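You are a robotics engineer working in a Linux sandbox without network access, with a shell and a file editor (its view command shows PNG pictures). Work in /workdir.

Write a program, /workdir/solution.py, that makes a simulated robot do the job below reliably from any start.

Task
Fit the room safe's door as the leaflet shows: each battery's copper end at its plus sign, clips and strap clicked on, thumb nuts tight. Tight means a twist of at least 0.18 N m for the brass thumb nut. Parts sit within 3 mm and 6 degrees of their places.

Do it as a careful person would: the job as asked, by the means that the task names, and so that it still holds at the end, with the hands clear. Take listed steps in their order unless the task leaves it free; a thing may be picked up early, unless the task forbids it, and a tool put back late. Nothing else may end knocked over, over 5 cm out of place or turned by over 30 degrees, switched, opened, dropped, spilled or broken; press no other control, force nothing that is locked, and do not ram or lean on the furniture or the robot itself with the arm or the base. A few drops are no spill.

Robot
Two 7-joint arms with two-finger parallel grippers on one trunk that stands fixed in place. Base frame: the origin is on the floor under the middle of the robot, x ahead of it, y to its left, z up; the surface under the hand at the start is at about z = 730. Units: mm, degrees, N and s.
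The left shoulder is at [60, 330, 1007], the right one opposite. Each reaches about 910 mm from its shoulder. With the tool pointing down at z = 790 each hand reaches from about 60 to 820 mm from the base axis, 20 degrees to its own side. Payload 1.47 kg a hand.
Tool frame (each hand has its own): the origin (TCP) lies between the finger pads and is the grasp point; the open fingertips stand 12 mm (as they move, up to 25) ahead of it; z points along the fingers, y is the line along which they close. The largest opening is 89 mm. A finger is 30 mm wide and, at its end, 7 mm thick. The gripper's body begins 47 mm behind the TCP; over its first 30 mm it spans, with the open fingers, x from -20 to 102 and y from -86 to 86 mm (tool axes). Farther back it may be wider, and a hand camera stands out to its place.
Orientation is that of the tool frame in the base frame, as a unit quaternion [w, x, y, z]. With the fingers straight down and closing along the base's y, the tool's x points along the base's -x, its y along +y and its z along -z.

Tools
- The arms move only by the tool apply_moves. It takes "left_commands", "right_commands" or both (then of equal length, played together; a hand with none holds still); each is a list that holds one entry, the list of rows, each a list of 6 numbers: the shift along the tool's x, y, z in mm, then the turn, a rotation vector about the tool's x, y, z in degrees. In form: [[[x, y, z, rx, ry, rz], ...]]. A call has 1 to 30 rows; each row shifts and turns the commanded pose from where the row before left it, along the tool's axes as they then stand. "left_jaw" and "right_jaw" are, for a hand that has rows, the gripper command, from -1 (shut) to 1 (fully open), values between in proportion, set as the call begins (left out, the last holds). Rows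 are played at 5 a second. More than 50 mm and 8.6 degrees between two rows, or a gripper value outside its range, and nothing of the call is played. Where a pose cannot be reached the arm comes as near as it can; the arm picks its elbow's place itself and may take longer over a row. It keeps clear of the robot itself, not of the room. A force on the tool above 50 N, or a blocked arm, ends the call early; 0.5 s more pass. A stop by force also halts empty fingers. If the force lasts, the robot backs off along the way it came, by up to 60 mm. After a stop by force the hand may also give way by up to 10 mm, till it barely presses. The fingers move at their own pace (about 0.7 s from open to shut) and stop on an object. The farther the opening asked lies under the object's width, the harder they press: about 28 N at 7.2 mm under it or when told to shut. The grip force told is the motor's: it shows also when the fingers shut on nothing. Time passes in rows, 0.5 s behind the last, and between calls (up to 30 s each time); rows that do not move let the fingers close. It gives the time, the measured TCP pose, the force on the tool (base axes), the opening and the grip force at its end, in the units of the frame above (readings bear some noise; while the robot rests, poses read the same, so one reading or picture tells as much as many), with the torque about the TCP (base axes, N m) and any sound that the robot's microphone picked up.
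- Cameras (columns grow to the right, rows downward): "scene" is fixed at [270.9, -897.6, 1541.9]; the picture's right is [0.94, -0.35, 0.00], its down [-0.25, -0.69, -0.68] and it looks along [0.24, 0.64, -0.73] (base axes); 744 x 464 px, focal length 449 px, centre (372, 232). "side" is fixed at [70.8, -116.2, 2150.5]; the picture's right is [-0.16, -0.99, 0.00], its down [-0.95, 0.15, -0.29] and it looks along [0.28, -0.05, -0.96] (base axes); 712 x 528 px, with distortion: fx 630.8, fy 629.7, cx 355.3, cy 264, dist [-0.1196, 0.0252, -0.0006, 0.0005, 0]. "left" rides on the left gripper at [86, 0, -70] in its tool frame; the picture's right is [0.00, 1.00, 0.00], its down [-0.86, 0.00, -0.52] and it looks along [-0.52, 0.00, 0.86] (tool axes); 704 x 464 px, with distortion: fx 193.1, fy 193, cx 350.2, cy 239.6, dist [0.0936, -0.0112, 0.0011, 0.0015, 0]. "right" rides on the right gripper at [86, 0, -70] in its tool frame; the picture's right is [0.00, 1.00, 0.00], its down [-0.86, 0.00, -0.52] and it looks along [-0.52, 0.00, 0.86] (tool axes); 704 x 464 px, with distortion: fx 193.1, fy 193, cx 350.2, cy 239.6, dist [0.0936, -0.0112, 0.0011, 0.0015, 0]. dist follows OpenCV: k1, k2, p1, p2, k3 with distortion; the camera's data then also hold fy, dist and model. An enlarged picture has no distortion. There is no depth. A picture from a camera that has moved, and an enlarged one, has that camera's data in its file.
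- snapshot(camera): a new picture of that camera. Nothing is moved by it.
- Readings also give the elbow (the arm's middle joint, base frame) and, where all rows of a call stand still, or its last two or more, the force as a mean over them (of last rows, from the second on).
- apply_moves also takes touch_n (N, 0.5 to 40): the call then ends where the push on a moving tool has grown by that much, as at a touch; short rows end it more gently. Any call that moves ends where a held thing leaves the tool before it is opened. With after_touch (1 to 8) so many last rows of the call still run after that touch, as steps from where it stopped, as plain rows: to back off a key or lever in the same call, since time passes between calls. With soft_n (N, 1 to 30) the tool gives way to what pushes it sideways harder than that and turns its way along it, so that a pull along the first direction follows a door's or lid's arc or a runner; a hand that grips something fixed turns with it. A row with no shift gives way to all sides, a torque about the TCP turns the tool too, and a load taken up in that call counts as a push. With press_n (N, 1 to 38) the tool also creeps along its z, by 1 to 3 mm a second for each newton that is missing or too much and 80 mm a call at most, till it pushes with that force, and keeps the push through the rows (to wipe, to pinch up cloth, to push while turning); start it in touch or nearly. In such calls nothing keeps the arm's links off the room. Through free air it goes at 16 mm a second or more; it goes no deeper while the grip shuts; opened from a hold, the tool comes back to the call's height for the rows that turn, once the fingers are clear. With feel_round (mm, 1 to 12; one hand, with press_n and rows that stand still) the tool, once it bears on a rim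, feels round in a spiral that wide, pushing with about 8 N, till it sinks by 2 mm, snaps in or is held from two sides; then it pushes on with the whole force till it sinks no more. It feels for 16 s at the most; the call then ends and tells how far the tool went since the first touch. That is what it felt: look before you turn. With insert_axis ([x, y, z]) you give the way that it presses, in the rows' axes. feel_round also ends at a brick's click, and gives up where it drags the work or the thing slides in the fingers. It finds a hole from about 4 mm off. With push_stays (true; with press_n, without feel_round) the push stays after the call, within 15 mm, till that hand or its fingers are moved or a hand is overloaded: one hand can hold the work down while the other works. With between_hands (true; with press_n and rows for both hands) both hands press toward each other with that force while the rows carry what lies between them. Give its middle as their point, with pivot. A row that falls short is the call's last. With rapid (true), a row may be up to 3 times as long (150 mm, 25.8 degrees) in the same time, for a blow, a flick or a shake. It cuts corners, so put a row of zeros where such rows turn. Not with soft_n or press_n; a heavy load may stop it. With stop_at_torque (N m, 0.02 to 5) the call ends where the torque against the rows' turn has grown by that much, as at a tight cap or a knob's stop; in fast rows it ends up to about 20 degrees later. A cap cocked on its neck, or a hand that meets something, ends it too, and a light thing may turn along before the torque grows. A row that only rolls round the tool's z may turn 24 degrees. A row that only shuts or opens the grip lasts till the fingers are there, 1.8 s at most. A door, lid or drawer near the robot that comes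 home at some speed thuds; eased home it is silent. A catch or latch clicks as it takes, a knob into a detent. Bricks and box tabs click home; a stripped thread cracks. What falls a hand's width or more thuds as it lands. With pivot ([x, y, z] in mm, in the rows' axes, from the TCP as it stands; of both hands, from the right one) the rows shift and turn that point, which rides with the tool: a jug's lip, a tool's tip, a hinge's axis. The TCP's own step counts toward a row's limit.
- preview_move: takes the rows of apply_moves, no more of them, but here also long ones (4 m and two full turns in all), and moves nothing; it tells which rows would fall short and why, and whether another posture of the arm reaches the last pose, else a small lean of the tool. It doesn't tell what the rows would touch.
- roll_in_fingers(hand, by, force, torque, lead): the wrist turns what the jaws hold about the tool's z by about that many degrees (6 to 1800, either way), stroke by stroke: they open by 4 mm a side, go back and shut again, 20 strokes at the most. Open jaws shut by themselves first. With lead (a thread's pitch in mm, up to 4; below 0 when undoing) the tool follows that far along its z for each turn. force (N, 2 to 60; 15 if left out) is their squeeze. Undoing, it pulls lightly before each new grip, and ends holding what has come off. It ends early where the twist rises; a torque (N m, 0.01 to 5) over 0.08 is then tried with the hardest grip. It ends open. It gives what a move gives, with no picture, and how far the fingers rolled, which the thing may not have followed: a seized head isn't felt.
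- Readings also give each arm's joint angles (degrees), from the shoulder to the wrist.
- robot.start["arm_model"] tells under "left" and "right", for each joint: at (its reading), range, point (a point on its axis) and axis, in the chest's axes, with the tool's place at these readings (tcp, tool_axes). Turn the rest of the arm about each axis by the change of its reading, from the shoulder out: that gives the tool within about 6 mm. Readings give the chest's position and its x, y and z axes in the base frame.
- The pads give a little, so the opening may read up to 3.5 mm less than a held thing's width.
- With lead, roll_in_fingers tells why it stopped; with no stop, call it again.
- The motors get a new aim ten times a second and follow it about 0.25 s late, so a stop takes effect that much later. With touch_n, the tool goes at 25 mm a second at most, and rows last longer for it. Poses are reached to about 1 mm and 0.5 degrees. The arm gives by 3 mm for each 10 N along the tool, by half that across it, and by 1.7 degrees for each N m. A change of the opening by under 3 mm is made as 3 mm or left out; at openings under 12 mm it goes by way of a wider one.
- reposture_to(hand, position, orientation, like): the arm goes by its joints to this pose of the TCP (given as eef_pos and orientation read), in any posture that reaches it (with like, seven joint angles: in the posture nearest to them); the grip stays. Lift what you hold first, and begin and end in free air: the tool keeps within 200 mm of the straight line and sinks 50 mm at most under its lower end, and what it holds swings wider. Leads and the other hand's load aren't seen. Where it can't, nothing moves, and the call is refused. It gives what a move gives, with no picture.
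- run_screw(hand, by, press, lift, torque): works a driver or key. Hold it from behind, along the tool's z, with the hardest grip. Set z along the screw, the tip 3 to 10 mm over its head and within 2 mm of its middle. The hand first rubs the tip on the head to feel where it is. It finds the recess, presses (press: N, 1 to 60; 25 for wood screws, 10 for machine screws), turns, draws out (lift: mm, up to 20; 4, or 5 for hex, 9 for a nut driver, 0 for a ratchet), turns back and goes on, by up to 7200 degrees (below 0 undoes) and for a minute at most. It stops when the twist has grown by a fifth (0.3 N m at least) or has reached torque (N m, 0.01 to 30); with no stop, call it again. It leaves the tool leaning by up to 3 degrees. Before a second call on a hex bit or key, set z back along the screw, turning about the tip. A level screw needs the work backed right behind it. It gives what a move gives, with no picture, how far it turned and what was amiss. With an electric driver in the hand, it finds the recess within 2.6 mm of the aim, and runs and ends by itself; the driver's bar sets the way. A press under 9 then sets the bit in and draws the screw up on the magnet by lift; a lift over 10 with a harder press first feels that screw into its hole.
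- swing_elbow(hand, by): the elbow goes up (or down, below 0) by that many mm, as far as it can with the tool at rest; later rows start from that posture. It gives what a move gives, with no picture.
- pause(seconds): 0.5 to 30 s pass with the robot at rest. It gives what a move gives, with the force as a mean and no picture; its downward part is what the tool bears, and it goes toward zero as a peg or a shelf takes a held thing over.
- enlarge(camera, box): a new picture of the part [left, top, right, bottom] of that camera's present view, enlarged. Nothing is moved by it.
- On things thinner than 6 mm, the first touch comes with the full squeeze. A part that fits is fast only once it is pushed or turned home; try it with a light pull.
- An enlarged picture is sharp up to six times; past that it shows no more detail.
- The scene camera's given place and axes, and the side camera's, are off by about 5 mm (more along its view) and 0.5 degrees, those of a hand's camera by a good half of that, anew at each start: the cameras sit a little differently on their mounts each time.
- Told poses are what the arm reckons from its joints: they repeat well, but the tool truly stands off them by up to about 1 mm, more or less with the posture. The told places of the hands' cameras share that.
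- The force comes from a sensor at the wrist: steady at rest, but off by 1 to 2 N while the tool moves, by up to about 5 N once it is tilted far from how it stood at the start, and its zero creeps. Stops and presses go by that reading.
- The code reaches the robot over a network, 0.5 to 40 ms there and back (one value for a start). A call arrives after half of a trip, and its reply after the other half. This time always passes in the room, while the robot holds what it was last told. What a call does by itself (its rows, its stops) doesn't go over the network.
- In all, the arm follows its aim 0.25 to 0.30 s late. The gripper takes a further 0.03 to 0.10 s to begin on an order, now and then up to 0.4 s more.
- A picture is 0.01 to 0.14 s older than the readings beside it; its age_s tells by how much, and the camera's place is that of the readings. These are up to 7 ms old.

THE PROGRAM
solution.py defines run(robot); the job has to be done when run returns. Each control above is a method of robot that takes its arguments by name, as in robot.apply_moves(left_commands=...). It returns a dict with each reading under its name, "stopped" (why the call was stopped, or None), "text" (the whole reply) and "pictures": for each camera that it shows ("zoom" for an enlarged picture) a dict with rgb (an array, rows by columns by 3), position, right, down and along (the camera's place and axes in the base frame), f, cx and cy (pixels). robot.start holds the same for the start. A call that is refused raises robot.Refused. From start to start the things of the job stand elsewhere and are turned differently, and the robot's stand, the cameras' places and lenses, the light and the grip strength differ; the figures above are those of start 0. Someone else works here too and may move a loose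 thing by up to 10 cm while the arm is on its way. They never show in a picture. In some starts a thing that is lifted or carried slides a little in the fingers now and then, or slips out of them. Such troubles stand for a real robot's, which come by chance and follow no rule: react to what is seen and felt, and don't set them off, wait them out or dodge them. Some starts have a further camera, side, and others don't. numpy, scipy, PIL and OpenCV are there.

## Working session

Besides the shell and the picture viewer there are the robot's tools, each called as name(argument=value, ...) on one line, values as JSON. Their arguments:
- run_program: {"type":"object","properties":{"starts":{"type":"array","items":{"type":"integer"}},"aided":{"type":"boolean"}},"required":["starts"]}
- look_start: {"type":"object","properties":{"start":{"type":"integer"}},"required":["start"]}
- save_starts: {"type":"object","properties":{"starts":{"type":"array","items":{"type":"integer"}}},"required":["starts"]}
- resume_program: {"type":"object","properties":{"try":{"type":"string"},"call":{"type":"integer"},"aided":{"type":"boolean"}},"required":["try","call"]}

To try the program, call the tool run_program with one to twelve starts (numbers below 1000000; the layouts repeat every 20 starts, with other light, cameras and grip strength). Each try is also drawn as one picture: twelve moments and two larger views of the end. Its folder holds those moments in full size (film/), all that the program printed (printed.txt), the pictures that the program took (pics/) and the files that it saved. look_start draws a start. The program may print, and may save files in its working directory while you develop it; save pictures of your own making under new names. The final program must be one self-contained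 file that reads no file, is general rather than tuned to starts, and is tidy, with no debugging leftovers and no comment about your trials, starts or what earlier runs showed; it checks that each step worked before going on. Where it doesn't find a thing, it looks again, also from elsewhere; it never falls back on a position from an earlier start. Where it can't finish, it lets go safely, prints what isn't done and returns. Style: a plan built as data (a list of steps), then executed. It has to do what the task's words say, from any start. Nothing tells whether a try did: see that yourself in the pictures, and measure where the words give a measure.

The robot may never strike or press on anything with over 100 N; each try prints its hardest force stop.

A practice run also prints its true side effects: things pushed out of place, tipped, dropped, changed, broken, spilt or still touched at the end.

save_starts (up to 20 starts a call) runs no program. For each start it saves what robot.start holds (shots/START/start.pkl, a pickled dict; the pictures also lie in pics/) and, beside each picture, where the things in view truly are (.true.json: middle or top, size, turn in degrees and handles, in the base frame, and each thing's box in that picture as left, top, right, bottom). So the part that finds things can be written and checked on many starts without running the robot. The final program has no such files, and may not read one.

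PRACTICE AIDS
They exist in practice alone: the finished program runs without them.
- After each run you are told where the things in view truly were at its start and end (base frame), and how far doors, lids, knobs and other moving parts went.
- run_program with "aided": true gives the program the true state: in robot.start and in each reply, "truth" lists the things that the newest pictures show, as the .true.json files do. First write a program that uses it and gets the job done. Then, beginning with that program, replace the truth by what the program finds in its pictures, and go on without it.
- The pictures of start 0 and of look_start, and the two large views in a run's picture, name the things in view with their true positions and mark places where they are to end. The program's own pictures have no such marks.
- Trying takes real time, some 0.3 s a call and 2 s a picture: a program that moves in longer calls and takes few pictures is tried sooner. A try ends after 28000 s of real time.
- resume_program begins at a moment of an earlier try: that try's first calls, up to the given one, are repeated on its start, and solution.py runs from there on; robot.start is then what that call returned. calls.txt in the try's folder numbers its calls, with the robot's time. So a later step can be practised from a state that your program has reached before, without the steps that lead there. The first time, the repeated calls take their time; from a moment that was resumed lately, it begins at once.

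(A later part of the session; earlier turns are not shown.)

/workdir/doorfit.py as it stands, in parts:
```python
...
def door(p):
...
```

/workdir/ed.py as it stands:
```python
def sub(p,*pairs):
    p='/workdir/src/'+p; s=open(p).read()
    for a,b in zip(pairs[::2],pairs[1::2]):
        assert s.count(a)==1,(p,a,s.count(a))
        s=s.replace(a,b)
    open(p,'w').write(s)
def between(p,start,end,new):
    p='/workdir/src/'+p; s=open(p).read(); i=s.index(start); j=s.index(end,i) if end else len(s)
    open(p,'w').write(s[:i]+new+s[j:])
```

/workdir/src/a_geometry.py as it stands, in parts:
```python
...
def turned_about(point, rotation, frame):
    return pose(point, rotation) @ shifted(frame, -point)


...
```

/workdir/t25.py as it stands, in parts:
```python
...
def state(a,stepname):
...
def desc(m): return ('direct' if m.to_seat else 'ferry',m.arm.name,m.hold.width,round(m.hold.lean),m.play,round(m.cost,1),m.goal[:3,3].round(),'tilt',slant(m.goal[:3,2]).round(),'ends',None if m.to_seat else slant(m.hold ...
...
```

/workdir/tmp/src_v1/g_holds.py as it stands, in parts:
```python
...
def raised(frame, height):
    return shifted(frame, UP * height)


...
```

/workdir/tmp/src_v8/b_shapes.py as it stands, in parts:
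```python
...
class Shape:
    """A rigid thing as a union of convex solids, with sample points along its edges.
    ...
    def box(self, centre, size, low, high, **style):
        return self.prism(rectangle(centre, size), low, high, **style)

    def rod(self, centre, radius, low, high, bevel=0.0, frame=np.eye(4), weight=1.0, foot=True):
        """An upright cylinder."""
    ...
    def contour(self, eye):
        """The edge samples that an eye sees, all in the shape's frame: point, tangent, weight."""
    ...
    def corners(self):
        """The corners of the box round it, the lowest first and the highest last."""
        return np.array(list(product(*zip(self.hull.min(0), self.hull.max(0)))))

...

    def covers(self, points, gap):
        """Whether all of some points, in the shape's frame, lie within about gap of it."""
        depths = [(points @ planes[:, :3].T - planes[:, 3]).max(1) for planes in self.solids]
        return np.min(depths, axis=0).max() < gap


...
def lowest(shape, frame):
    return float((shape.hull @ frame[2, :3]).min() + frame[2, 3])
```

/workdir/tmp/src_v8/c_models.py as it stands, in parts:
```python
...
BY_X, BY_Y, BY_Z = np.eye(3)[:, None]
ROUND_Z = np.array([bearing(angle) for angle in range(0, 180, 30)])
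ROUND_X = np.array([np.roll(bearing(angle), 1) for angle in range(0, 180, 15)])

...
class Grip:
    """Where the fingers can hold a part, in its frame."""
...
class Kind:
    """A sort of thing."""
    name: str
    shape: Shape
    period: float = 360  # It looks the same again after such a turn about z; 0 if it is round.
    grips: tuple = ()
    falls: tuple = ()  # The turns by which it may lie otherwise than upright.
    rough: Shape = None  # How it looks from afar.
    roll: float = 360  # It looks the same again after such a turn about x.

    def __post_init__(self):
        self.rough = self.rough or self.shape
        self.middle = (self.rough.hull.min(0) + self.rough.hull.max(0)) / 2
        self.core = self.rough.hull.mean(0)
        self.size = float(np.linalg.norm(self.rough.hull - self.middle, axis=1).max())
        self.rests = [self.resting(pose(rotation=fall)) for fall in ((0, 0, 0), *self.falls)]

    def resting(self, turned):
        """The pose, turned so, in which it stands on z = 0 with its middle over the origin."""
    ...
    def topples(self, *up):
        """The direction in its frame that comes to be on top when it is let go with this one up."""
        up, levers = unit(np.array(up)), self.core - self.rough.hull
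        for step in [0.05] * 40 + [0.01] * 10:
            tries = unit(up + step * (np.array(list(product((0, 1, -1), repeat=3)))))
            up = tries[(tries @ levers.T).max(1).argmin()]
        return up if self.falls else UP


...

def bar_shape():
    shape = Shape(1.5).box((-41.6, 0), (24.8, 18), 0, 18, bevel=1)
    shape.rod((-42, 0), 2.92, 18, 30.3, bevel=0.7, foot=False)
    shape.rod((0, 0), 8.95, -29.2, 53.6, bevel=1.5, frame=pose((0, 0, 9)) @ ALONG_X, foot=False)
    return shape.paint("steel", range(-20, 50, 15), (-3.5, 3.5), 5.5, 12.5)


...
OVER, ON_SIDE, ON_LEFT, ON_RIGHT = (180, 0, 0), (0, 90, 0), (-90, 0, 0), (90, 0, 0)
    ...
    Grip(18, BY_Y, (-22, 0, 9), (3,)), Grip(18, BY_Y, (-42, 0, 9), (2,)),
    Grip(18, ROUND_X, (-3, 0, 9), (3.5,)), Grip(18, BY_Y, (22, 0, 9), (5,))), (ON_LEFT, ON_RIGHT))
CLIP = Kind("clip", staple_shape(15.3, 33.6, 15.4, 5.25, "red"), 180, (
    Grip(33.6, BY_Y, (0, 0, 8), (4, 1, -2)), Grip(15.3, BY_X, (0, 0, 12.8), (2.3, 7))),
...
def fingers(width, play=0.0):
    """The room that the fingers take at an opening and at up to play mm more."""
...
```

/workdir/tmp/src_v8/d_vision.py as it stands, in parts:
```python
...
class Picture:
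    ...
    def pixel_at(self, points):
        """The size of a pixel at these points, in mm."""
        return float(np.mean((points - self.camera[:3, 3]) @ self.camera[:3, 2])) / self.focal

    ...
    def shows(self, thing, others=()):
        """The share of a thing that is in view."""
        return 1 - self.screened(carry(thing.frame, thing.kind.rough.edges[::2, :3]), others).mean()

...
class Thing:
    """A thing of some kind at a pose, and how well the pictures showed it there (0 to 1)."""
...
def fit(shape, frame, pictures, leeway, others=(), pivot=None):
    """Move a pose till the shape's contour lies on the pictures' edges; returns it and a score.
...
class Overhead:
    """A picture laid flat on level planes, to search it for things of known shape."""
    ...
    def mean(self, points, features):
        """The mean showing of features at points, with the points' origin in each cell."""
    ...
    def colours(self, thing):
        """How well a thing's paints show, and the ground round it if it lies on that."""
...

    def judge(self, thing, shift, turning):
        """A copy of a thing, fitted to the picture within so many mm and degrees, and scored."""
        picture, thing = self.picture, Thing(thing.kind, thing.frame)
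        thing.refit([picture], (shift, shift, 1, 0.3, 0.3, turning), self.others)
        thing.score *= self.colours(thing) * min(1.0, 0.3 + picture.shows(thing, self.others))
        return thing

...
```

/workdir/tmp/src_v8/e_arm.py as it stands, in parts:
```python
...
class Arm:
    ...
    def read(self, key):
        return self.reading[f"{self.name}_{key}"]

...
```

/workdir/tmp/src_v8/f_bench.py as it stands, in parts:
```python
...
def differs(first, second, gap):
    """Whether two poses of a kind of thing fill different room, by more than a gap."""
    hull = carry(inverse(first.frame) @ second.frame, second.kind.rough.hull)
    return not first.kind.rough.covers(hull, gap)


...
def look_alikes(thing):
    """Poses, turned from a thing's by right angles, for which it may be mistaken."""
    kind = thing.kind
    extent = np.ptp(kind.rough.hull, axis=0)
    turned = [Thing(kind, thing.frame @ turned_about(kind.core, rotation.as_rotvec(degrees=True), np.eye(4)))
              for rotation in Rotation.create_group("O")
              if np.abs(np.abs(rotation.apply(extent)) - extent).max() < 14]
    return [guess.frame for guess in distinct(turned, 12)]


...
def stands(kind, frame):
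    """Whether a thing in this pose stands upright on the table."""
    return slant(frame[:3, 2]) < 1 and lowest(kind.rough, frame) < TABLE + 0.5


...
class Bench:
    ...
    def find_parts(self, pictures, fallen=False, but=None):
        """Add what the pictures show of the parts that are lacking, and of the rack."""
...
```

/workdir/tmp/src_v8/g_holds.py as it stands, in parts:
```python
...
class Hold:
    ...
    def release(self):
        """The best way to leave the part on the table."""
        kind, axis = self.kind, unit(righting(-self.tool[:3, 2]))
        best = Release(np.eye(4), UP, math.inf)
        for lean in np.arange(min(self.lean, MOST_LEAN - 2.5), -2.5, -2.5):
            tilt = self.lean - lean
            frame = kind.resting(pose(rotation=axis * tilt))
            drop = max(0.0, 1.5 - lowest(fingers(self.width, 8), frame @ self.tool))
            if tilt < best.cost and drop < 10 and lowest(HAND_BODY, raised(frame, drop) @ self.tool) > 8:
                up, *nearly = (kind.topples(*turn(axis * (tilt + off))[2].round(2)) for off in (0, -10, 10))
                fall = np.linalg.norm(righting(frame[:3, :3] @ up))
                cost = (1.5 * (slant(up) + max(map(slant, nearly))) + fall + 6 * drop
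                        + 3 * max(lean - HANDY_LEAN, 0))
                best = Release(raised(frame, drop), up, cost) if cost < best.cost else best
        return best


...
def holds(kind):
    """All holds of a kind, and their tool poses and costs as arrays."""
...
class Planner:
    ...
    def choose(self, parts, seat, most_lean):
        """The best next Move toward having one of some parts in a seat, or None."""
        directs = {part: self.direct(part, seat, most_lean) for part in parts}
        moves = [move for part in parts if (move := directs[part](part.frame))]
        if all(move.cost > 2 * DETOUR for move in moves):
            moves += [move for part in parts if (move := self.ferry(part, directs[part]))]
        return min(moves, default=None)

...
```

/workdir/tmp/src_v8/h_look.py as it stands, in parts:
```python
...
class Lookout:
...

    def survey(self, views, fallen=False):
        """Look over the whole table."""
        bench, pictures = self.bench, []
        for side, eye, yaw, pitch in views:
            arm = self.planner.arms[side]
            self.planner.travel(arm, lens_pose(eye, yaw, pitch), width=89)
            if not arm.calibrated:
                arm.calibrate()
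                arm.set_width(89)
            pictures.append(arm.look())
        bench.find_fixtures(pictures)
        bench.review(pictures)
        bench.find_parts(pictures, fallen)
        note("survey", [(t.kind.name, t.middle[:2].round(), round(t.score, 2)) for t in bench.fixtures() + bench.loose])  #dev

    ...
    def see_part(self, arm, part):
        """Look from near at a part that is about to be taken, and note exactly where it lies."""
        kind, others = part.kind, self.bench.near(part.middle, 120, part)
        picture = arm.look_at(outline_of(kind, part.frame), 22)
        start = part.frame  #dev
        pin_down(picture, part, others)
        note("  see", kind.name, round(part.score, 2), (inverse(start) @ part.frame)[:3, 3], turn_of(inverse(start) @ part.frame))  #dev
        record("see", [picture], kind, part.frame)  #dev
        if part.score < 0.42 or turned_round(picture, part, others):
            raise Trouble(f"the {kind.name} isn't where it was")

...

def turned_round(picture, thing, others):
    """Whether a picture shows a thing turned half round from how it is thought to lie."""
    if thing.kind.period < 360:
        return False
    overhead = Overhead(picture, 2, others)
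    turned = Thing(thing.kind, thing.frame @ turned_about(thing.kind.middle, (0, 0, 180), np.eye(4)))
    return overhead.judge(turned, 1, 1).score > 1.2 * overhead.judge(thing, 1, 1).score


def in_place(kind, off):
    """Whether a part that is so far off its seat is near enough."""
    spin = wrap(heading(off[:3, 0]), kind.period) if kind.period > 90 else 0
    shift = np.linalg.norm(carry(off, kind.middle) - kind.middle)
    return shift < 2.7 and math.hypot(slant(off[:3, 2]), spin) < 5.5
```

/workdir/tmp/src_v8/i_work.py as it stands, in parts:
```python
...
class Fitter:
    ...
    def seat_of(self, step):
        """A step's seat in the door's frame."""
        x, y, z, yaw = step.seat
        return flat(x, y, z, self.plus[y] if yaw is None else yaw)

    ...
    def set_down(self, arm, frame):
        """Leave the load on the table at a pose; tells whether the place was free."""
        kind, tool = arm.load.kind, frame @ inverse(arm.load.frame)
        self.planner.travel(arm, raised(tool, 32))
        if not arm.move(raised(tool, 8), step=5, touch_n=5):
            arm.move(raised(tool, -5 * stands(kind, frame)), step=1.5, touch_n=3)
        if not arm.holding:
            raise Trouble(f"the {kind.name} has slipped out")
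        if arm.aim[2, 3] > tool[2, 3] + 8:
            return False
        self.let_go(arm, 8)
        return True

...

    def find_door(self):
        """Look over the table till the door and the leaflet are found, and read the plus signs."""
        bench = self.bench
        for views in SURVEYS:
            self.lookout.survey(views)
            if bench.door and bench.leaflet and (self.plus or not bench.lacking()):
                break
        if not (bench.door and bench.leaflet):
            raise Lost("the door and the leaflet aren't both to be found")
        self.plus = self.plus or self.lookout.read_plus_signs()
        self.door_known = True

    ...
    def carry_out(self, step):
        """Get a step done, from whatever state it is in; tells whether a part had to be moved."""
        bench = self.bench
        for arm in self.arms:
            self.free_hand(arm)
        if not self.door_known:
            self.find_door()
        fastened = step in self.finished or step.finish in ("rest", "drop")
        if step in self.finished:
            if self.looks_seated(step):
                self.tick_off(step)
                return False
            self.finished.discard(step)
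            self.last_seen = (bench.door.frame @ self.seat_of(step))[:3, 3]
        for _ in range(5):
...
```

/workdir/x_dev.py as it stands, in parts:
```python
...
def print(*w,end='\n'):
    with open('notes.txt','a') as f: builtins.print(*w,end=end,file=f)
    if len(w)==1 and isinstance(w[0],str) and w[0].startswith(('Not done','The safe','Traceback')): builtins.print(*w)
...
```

```bash
cd /workdir; python - <<'E'
from ed import *
sub('b_shapes.py','''    def covers(self, points, gap):
        """Whether all of some points, in the shape's frame, lie within about gap of it."""
        depths = [(points @ planes[:, :3].T - planes[:, 3]).max(1) for planes in self.solids]
        return np.min(depths, axis=0).max() < gap
''','''    def distances(self, points):
        """About how far some points, in the shape's frame, lie outside it."""
        return np.min([(points @ planes[:, :3].T - planes[:, 3]).max(1) for planes in self.solids], axis=0)

    @cached_property
    def centroid(self):
        low, high = self.corners[[0, -1]]
        points = low + (np.indices((24, 24, 24)).reshape(3, -1).T + 0.5) / 24 * (high - low)
        return points[self.distances(points) < 0].mean(0)
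''')
sub('f_bench.py','return not first.kind.rough.covers(hull, gap)','return first.kind.rough.distances(hull).max() > gap',
 'turned_about(kind.core, rotation','turned_about(kind.rough.centroid, rotation')
sub('c_models.py','''        self.core = self.rough.hull.mean(0)
''','','self.core - self.rough.hull','self.rough.centroid - self.rough.hull',
'''    roll: float = 360  # It looks the same again after such a turn about x.
''','''    roll: float = 360  # It looks the same again after such a turn about x.
    telltale: Shape = None  # A small feature that alone tells which way up it lies.
''','''def bar_shape():
    shape = Shape(1.5).box((-41.6, 0), (24.8, 18), 0, 18, bevel=1)
    shape.rod((-42, 0), 2.92, 18, 30.3, bevel=0.7, foot=False)
''','''def pin_shape(step, block_weight):
    """A locking bar's pin on its block."""
    shape = Shape(step).box((-41.6, 0), (24.8, 18), 0, 18, bevel=1, weight=block_weight)
    return shape.rod((-42, 0), 2.92, 18, 30.3, bevel=0.7, foot=False)


def bar_shape():
    shape = pin_shape(1.5, 1.0)
''','''    Grip(18, ROUND_X, (-3, 0, 9), (3.5,)), Grip(18, BY_Y, (22, 0, 9), (5,))), (ON_LEFT, ON_RIGHT))
''','''    Grip(18, ROUND_X, (-3, 0, 9), (3.5, 2)), Grip(18, BY_Y, (22, 0, 9), (5,))),
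    (ON_LEFT, ON_RIGHT), telltale=pin_shape(1, 0))
''','for angle in range(0, 180, 15)])','for angle in range(0, 180, 10)])')
sub('d_vision.py','''    def judge(self, thing, shift, turning):''','''    def telltale(self, thing):
        """How surely a thing lies this way up, where little but a small feature tells that."""
        picture, feature = self.picture, thing.kind.telltale
        if feature is None or picture.pixel_at(thing.middle) > 0.8:
            return 1.0
        if len(picture.contour(feature, thing.frame, self.others)[0]) < 12:
            return 0.75
        return min(1.0, 0.3 + 2 * fit(feature, thing.frame, [picture], (1, 1, 1, 0.3, 0.3, 1), self.others)[1])

    def judge(self, thing, shift, turning):''',
'''        thing.score *= self.colours(thing) * min(1.0, 0.3 + picture.shows(thing, self.others))
''','''        in_view = min(1.0, 0.3 + picture.shows(thing, self.others))
        thing.score *= self.colours(thing) * self.telltale(thing) * in_view
''')
between('h_look.py','def turned_round(picture','def in_place(','''def mistaken(picture, thing, others):
    """Whether a picture shows a thing turned half round, or rolled, from how it is thought to lie."""
    if thing.kind.period < 360:
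        return False
    overhead = Overhead(picture, 2, others)
    turned = Thing(thing.kind, thing.frame @ turned_about(thing.kind.middle, (0, 0, 180), np.eye(4)))
    return (overhead.telltale(thing) < 0.72
            or overhead.judge(turned, 1, 1).score > 1.2 * overhead.judge(thing, 1, 1).score)


''')
s=open('src/h_look.py').read().replace('turned_round(','mistaken('); open('src/h_look.py','w').write(s)
sub('h_look.py','def survey(self, views, fallen=False):','def survey(self, views, fallen=False, but=None):','bench.find_parts(pictures, fallen)','bench.find_parts(pictures, fallen, but)')
sub('i_work.py','''    def find_door(self):
        """Look over the table till the door and the leaflet are found, and read the plus signs."""
''','''    def find_door(self, but):
        """Look over the table till the door and the leaflet are found, and read the plus signs.

        Parts are noted on the way, but for a kind of which one may lie any way up.
        """
''','self.lookout.survey(views)','self.lookout.survey(views, but=but)','            self.find_door()','            self.find_door(None if self.last_seen is None else step.kind)',
'''raised(tool, -5 * stands(kind, frame))''','''raised(tool, -5)''')
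sub('g_holds.py','1.5 - lowest(fingers(self.width, 8), frame @ self.tool)','-lowest(fingers(self.width, 2), frame @ self.tool)','for off in (0, -10, 10)','for off in (0, -9, 9)')
E
cat > t27.py <<'E'
from t25 import *
for k in KN.values():
    if k.grips: print(k.name,k.rough.centroid,k.rough.hull.mean(0),len(holds(k)[0]))
for a,n in (('022/68:195','second locking bar'),('022/68:19','first locking bar')):
    try: f,part,step=state(a,n)
    except IndexError: print([e['n'] for e in ld('runs/022_start68/log.pkl') if e['tag']=='search'][:6]); continue
    t=time.time(); m=f.planner.choose([part],f.bench.door.frame@f.seat_of(step),40); print(desc(m),time.time()-t)
E
OMP_NUM_THREADS=1 python t27.py
```

```text
locking bar [-3.6   0.    9.11] [-2.83 -0.   10.24] 8424
clip [ 0.   -0.   10.91] [ 0.   -0.    9.22] 1080
yoke [ 0.   -0.    5.53] [0.   0.   6.14] 2808
key barrel [-0.    0.   13.35] [-0.   -0.   15.14] 5184
motor [-18.04   0.    10.  ] [-9.18 -0.   10.  ] 1512
small gear [0.   0.   6.34] [ 0.   -0.    7.32] 3888
large gear [-0.    0.    5.38] [-0.    0.    6.34] 3888
circuit board [-1.28  0.84  5.6 ] [-0.76  0.63  5.19] 1080
battery [-0.97 -0.    7.  ] [ 2.26 -0.    7.  ] 1728
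strap [ 0.    0.   10.63] [0.   0.   9.61] 3240
gear bridge [ 0.   -0.    5.07] [-0.   -0.    5.99] 2808
thumb nut [ 0.   -0.    8.04] [-0.   -0.    7.14] 4104
  identify locking bar [(0.74, array([ 257., -539.,  740.]), 90), (0.3, array([ 257., -539.,  738.]), 102), (0.27, array([ 261., -535.,  746.]), 0)]
('ferry', 'right', 18, 90, 14, np.float64(105.3), array([ 285., -536.,  745.]), 'tilt', np.float64(35.0), 'ends', np.float64(1.0), 'pick', np.float64(20.0), 'put', np.float64(55.0)) 12.26310110092163
[14, 16, 22, 24, 30, 32]
```

```bash
cd /workdir && ls && wc -l src/*
```

```text
build.py
dev.py
dimfit.py
dn.py
doorfit.py
ed.py
hv.py
lib0.py
lib1.py
mont.py
partfit.py
pics
redoor.py
refit.py
rep.py
rep2.sh
runs
s1.py
s2.py
s3.py
s4.py
s5.py
shots
solution.py
src
start0
t.py
t10.py
t11.py
t12.py
t13.py
t14.py
t15.py
t16.py
t17.py
t18.py
t19.py
t2.py
t20.py
t21.py
t22.py
t23.py
t24.py
t25.py
t26.py
t27.py
t3.py
t4.py
t5.py
t6.py
t7.py
t8.py
t8b.py
t9.py
tmem.py
tmp
truth.py
unused.py
x_collect.py
x_dev.py
x_drop.py
x_survey.py
x_tmp.py
x_tumble.py
   161 src/a_geometry.py
   191 src/b_shapes.py
   273 src/c_models.py
   409 src/d_vision.py
   214 src/e_arm.py
   208 src/f_bench.py
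   285 src/g_holds.py
   208 src/h_look.py
    14 src/head.py
   346 src/i_work.py
  2309 total
```

```bash
cd /workdir && cat src/g_holds.py
```

```text
# ---------------------------------------------------------------- choosing holds and ways

CRUISE = 60.0  # The hand and its load travel this high over the table.
RELEASE = 4.5  # The fingers open by this much to let go.
HANDY_LEAN, MOST_LEAN = 55.0, 80.0
WRIST_BEND = 12.0  # A straighter wrist may flip over.
DETOUR = 12.0  # The cost of setting a part down on its way.
SIGHTS = ((-12, -12), (-38, -12), (-14, 12), (24, 24))  # A line of sight's pitch, and the camera's.


@dataclass(eq=False)
class Release:
    """The pose over z = 0 in which a part is let go, and the direction in it that then ends up."""
    frame: np.ndarray
    up: np.ndarray
    cost: float


@dataclass(eq=False)
class Hold:
    """A way to hold a part: the tool's pose in the part's frame, and the opening."""
    kind: Kind
    tool: np.ndarray
    width: float
    cost: float
    centred: bool

    @property
    def lean(self):
        """How far the tool leans while the part is upright."""
        return float(slant(-self.tool[:3, 2]))

    @cached_property
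    def possible(self):
        """Whether the hand meets the part with nothing but the pads."""
        part = [(self.kind.rough, np.eye(4))]
        return not (collides(fingers(self.width + 2, 14), self.tool, part, 0.2)
                    or collides(HAND_BODY, self.tool, part, 3))

    @cached_property
    def release(self):
        """The best way to leave the part on the table."""
        kind, axis = self.kind, unit(righting(-self.tool[:3, 2]))
        best = Release(np.eye(4), UP, math.inf)
        for lean in np.arange(min(self.lean, MOST_LEAN - 2.5), -2.5, -2.5):
            tilt = self.lean - lean
            frame = kind.resting(pose(rotation=axis * tilt))
            drop = max(0.0, -lowest(fingers(self.width, 2), frame @ self.tool))
            if tilt < best.cost and drop < 10 and lowest(HAND_BODY, raised(frame, drop) @ self.tool) > 8:
                up, *nearly = (kind.topples(*turn(axis * (tilt + off))[2].round(2)) for off in (0, -9, 9))
                fall = np.linalg.norm(righting(frame[:3, :3] @ up))
                cost = (1.5 * (slant(up) + max(map(slant, nearly))) + fall + 6 * drop
                        + 3 * max(lean - HANDY_LEAN, 0))
                best = Release(raised(frame, drop), up, cost) if cost < best.cost else best
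        return best


@cache
def holds(kind):
    """All holds of a kind, and their tool poses and costs as arrays."""
    found = []
    for rank, grip in enumerate(kind.grips):
        for line, sense, lean in product(grip.lines, (1, -1), range(-180, 180, 10)):
            straight = -UP if abs(line[2]) < 1e-6 else np.cross(line, (1, 0, 0))
            ahead = turn(line * lean) @ straight
            tool = pose(grip.at)
            tool[:3, :3] = np.c_[np.cross(line * sense, ahead), line * sense, ahead]
            for (level, past), aside in product(enumerate(grip.past), (0, 8, -8)):
                offset = tool[:3, :3] @ (aside, 0, past - fingertip(grip.width))
                found.append(Hold(kind, shifted(tool, offset), grip.width,
                                  6 * rank + 3 * level + abs(aside) / 2, aside == 0))
    return found, np.array([hold.tool for hold in found]), np.array([hold.cost for hold in found])


def alike(kind, frame):
    """The poses in which a thing looks as it does in this one."""
    period = kind.period or 30
    return [frame @ flat(0, 0, 0, turns * period) for turns in range(round(360 / period))]


def backed(tool, distance):
    return shifted(tool, -tool[:3, 2] * distance)


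def strain(arm, tools):
    """How awkward each of an array of tool poses is for an arm; infinite if out of the question."""
    lean, slack = slant(-tools[..., :3, 2]), arm.chain.slack(tools)
    twist = np.abs(arm.chain.wrist_turn(tools))
    cost = (np.maximum(lean / 2, 3 * lean - 2.5 * HANDY_LEAN) + 30 * np.abs(tools[..., 2, 1])
            + np.maximum(np.abs(slack - 255) - 195, 0) / 5 + np.maximum(twist / 60, (twist - 125) / 2))
    return np.where((lean > MOST_LEAN) | (twist > 152) | (slack < 0) | arm.crosses(tools), np.inf, cost)


@dataclass(eq=False)
class Move:
    """A plan to take a part, with the fingers opened by play beyond it, to a pose."""
    cost: float
    arm: Arm
    part: Thing
    hold: Hold
    play: float = 0.0
    goal: np.ndarray = None
    to_seat: bool = False
    checked: int = 0

    def __lt__(self, other):
        return self.cost < other.cost


class Planner:
    """Chooses how to hold parts and which ways to go, clear of what is on the table."""

    def __init__(self, bench, arms):
        self.bench, self.arms = bench, arms
        self.tried = []  # The holds that the part in work has been taken by so far.

    def has_room(self, arm, tool, width, play, gap, but=None):
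        """Whether an arm can bring its fingers to a pose, opened by play beyond a width."""
        shape, solids = fingers(width, play), self.bench.solids(but)
        return (lowest(shape, tool) > TABLE + min(gap, 1.0) and lowest(HAND_BODY, tool) > TABLE + 7
                and self.clears_leaflet(tool, width + play, 8)
                and not collides(shape, tool, solids, gap) and not collides(HAND_BODY, tool, solids, 5)
                and all(arm.reaches(there, WRIST_BEND) for there in (tool, self.cruising(backed(tool, 28)))))

    def clears_leaflet(self, tool, width, gap, load=None):
        leaflet = [thing.solid for thing in [self.bench.leaflet] if thing]
        return not (collides(HAND_BODY, tool, leaflet, gap)
                    or collides(fingers(round(width)), tool, leaflet, gap - 4)
                    or load and collides(load.kind.rough, tool @ load.frame, leaflet, gap - 4))

    def cheapest(self, part, frame, further, checks):
        """The cheapest Move of a part from a pose, or None.

        further(arm) bounds from below what each hold costs after the pick. Each check fills in
        some of a move and tells what that adds to its cost; it is asked only where it matters.
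        """
        def take(move):
            for play, gap in ((5, 0.7), (9, 1.0), (14, 2.5)):
                if not (self.has_room(move.arm, frame @ move.hold.tool, move.hold.width, play, gap, part)
                        and move.hold.possible):
                    break
                move.play = play
            return (14 - move.play) / 2 if move.play else math.inf

        all_holds, tools, own_costs = holds(part.kind)
        repeats = sum(np.abs(tools - hold.tool)[:, :3, 1:3].max((1, 2)) < 0.3 for hold in self.tried)
        checks, moves = [checks[0], take, *checks[1:]], []
        for arm in self.arms:
            costs = own_costs + repeats ** 3 + strain(arm, frame @ tools) + further(arm)
            moves += [Move(costs[i], arm, part, all_holds[i]) for i in np.flatnonzero(np.isfinite(costs))]
        heapify(moves)
        while moves and moves[0].checked < len(checks):
            move = heappop(moves)
            move.cost += checks[move.checked](move)
            move.checked += 1
            if math.isfinite(move.cost):
                heappush(moves, move)
        return moves[0] if moves else None

    def direct(self, part, seat, most_lean):
        """A function that gives the best Move of a part from any pose to its seat, or None."""
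        seats, tools = np.array(alike(part.kind, seat)), holds(part.kind)[1]

        @cache
        def further(arm):
            placing = 2 * strain(arm, seats[:, None] @ tools).min(0)
            return np.where(slant(-tools[:, :3, 2]) > most_lean + 0.1, np.inf, placing)

        @cache
        def best_seat(arm, hold):
            costs = strain(arm, seats @ hold.tool)
            for i in np.argsort(costs)[:np.isfinite(costs).sum() * (hold.centred or most_lean > 0)]:
                if self.has_room(arm, seats[i] @ hold.tool, hold.width, RELEASE, 0.3, part):
                    return seats[i], 2 * (costs[i] - costs.min())
            return None, math.inf

        def put_in(move):
            move.to_seat, (move.goal, cost) = True, best_seat(move.arm, move.hold)
            return cost

        return lambda frame: self.cheapest(part, frame, further, [put_in])

    def ferry(self, part, direct):
        """The best Move that sets a part down so that it can then be fitted or righted; or None."""
        lean, tries = slant(-holds(part.kind)[1][:, :3, 2]), iter(range(120))

        def further(_):
            return np.minimum(lean, HANDY_LEAN) / 2 + np.maximum(lean - HANDY_LEAN, 0)

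        def let_go(move, most_tilt=math.inf):
            release, counted = move.hold.release, max(move.hold.lean - HANDY_LEAN, 0)
            return release.cost - counted if slant(release.up) < most_tilt else math.inf

        def put_down(move):
            tilt = slant(move.hold.release.up)
            for (move.goal, landed), _, _ in zip(self.places(move.arm, part, move.hold), range(20), tries):
                follows = direct(landed) if tilt < 10 else self.cheapest(
                    part, landed, further, [lambda second: let_go(second, tilt - 30)])
                if follows:
                    return DETOUR + follows.cost
            return math.inf

        return self.cheapest(part, part.frame, further, [let_go, put_down])

    def choose(self, parts, seat, most_lean):
        """The best next Move toward having one of some parts in a seat, or None."""
        directs = {part: self.direct(part, seat, most_lean) for part in parts}
        moves = [move for part in parts if (move := directs[part](part.frame))]
        if all(move.cost > 2 * DETOUR for move in moves):
            moves += [move for part in parts if (move := self.ferry(part, directs[part]))]
        return min(moves, default=None)

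    def places(self, arm, part, hold):
        """Free poses in which to let a held part go, handy ones first, each with how it lands."""
        kind, release = part.kind, hold.release
        spots = self.bench.free_spots(min(kind.size + 15, 35), part)
        frames = np.array([flat(x, y, TABLE, yaw) @ release.frame
                           for x, y in spots for yaw in range(0, 360, 45)])
        stretch = np.linalg.norm(frames[:, :2, 3] - self.arms[-1].chain.shoulder[:2], axis=1)
        costs = (strain(arm, frames @ hold.tool) + np.maximum(stretch - 600, 0) / 8
                 + np.linalg.norm(frames[:, :3, 3] - part.middle, axis=1) / 40)
        solids, tried = self.bench.solids(part), Counter()
        for i in np.argsort(costs)[:np.isfinite(costs).sum()]:
            patch, tool = tuple(frames[i, :2, 3] // 60), frames[i] @ hold.tool
            if tried[patch] < 2 and self.clears_leaflet(tool, hold.width, 30):
                poses = frames[i], settled(kind, frames[i], release.up)
                if (not any(collides(kind.rough, frame, solids, 15) for frame in poses)
                        and self.has_room(arm, tool, hold.width, 10, 5, part)):
                    tried[patch] += 1
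                    yield poses

    def views(self, point, distance):
        """Arms and tool poses whose cameras look at a point from so far, the handiest first."""
        options = []
        for arm, yaw, (sight, pitch) in product(self.arms, range(0, 360, 30), SIGHTS):
            tool = lens_pose(point + turn(lean_toward(yaw, sight)) @ UP * distance, yaw, pitch)
            options.append((float(strain(arm, tool)) + 4 * arm.parked + (pitch - sight) / 9, arm, tool))
        for cost, arm, tool in sorted(options, key=lambda option: option[0]):
            if math.isfinite(cost) and self.has_room(arm, tool, 60, 0, 10):
                yield arm, tool

    @staticmethod
    def cruising(tool, load=None):
        """A pose, raised if need be till the hand and its load clear everything low."""
        low = min(lowest(fingers(20), tool), lowest(HAND_BODY, tool),
                  lowest(load.kind.rough, tool @ load.frame) if load else math.inf)
        return raised(tool, max(0.0, TABLE + CRUISE - low))

    def route(self, arm, goal):
        """Poses that lead to a goal: up, across (round the leaflet if need be) and down."""
        first, last = self.cruising(arm.aim, arm.load), self.cruising(goal, arm.load)
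        away, width = np.array([-1.0, 0, 0]), arm.read("width")
        for gap, (out, back) in product((20, 6, 0), sorted(product((0, 70, 150, 260), repeat=2), key=sum)):
            way = [first, shifted(first, away * out), shifted(last, away * back), last]
            legs = [tool for a, b in zip(way, way[1:]) for tool in arm.between(a, b, 25)]
            legs = [tool for tool in legs if not (np.allclose(tool, first) or np.allclose(tool, last))]
            if all(self.clears_leaflet(tool, width, gap, arm.load) and arm.reaches(tool) for tool in legs):
                way = [arm.aim, *way, goal]
                return [b for a, b in zip(way, way[1:]) if not np.allclose(a, b, atol=1e-3)] or [goal]
        raise Trouble("there is no free way")

    def park(self, arm):
        if not arm.parked:
            self.go_by_way(arm, arm.berth)

    def go_by_way(self, arm, goal, **options):
        """Follow a route. To and from the berth it leads high, over whatever stands next door."""
        if arm.parked or goal is arm.berth:
            low = goal if arm.parked else arm.aim
            high = raised(low, max(0.0, arm.berth[2, 3] - 120 - low[2, 3]))
            if arm.reaches(high):
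                arm.go(*self.route(arm, high), **options)
        arm.go(*self.route(arm, goal), step=36 if arm.load else 48, **options)

    def travel(self, arm, goal, **options):
        """Bring an arm to a pose through free air, with the other one out of its way."""
        for other in self.arms:
            if other is not arm:
                self.park(other)
        self.go_by_way(arm, goal, **options)
        if arm.wound:
            arm.unwind()
            self.go_by_way(arm, goal, **options)
```

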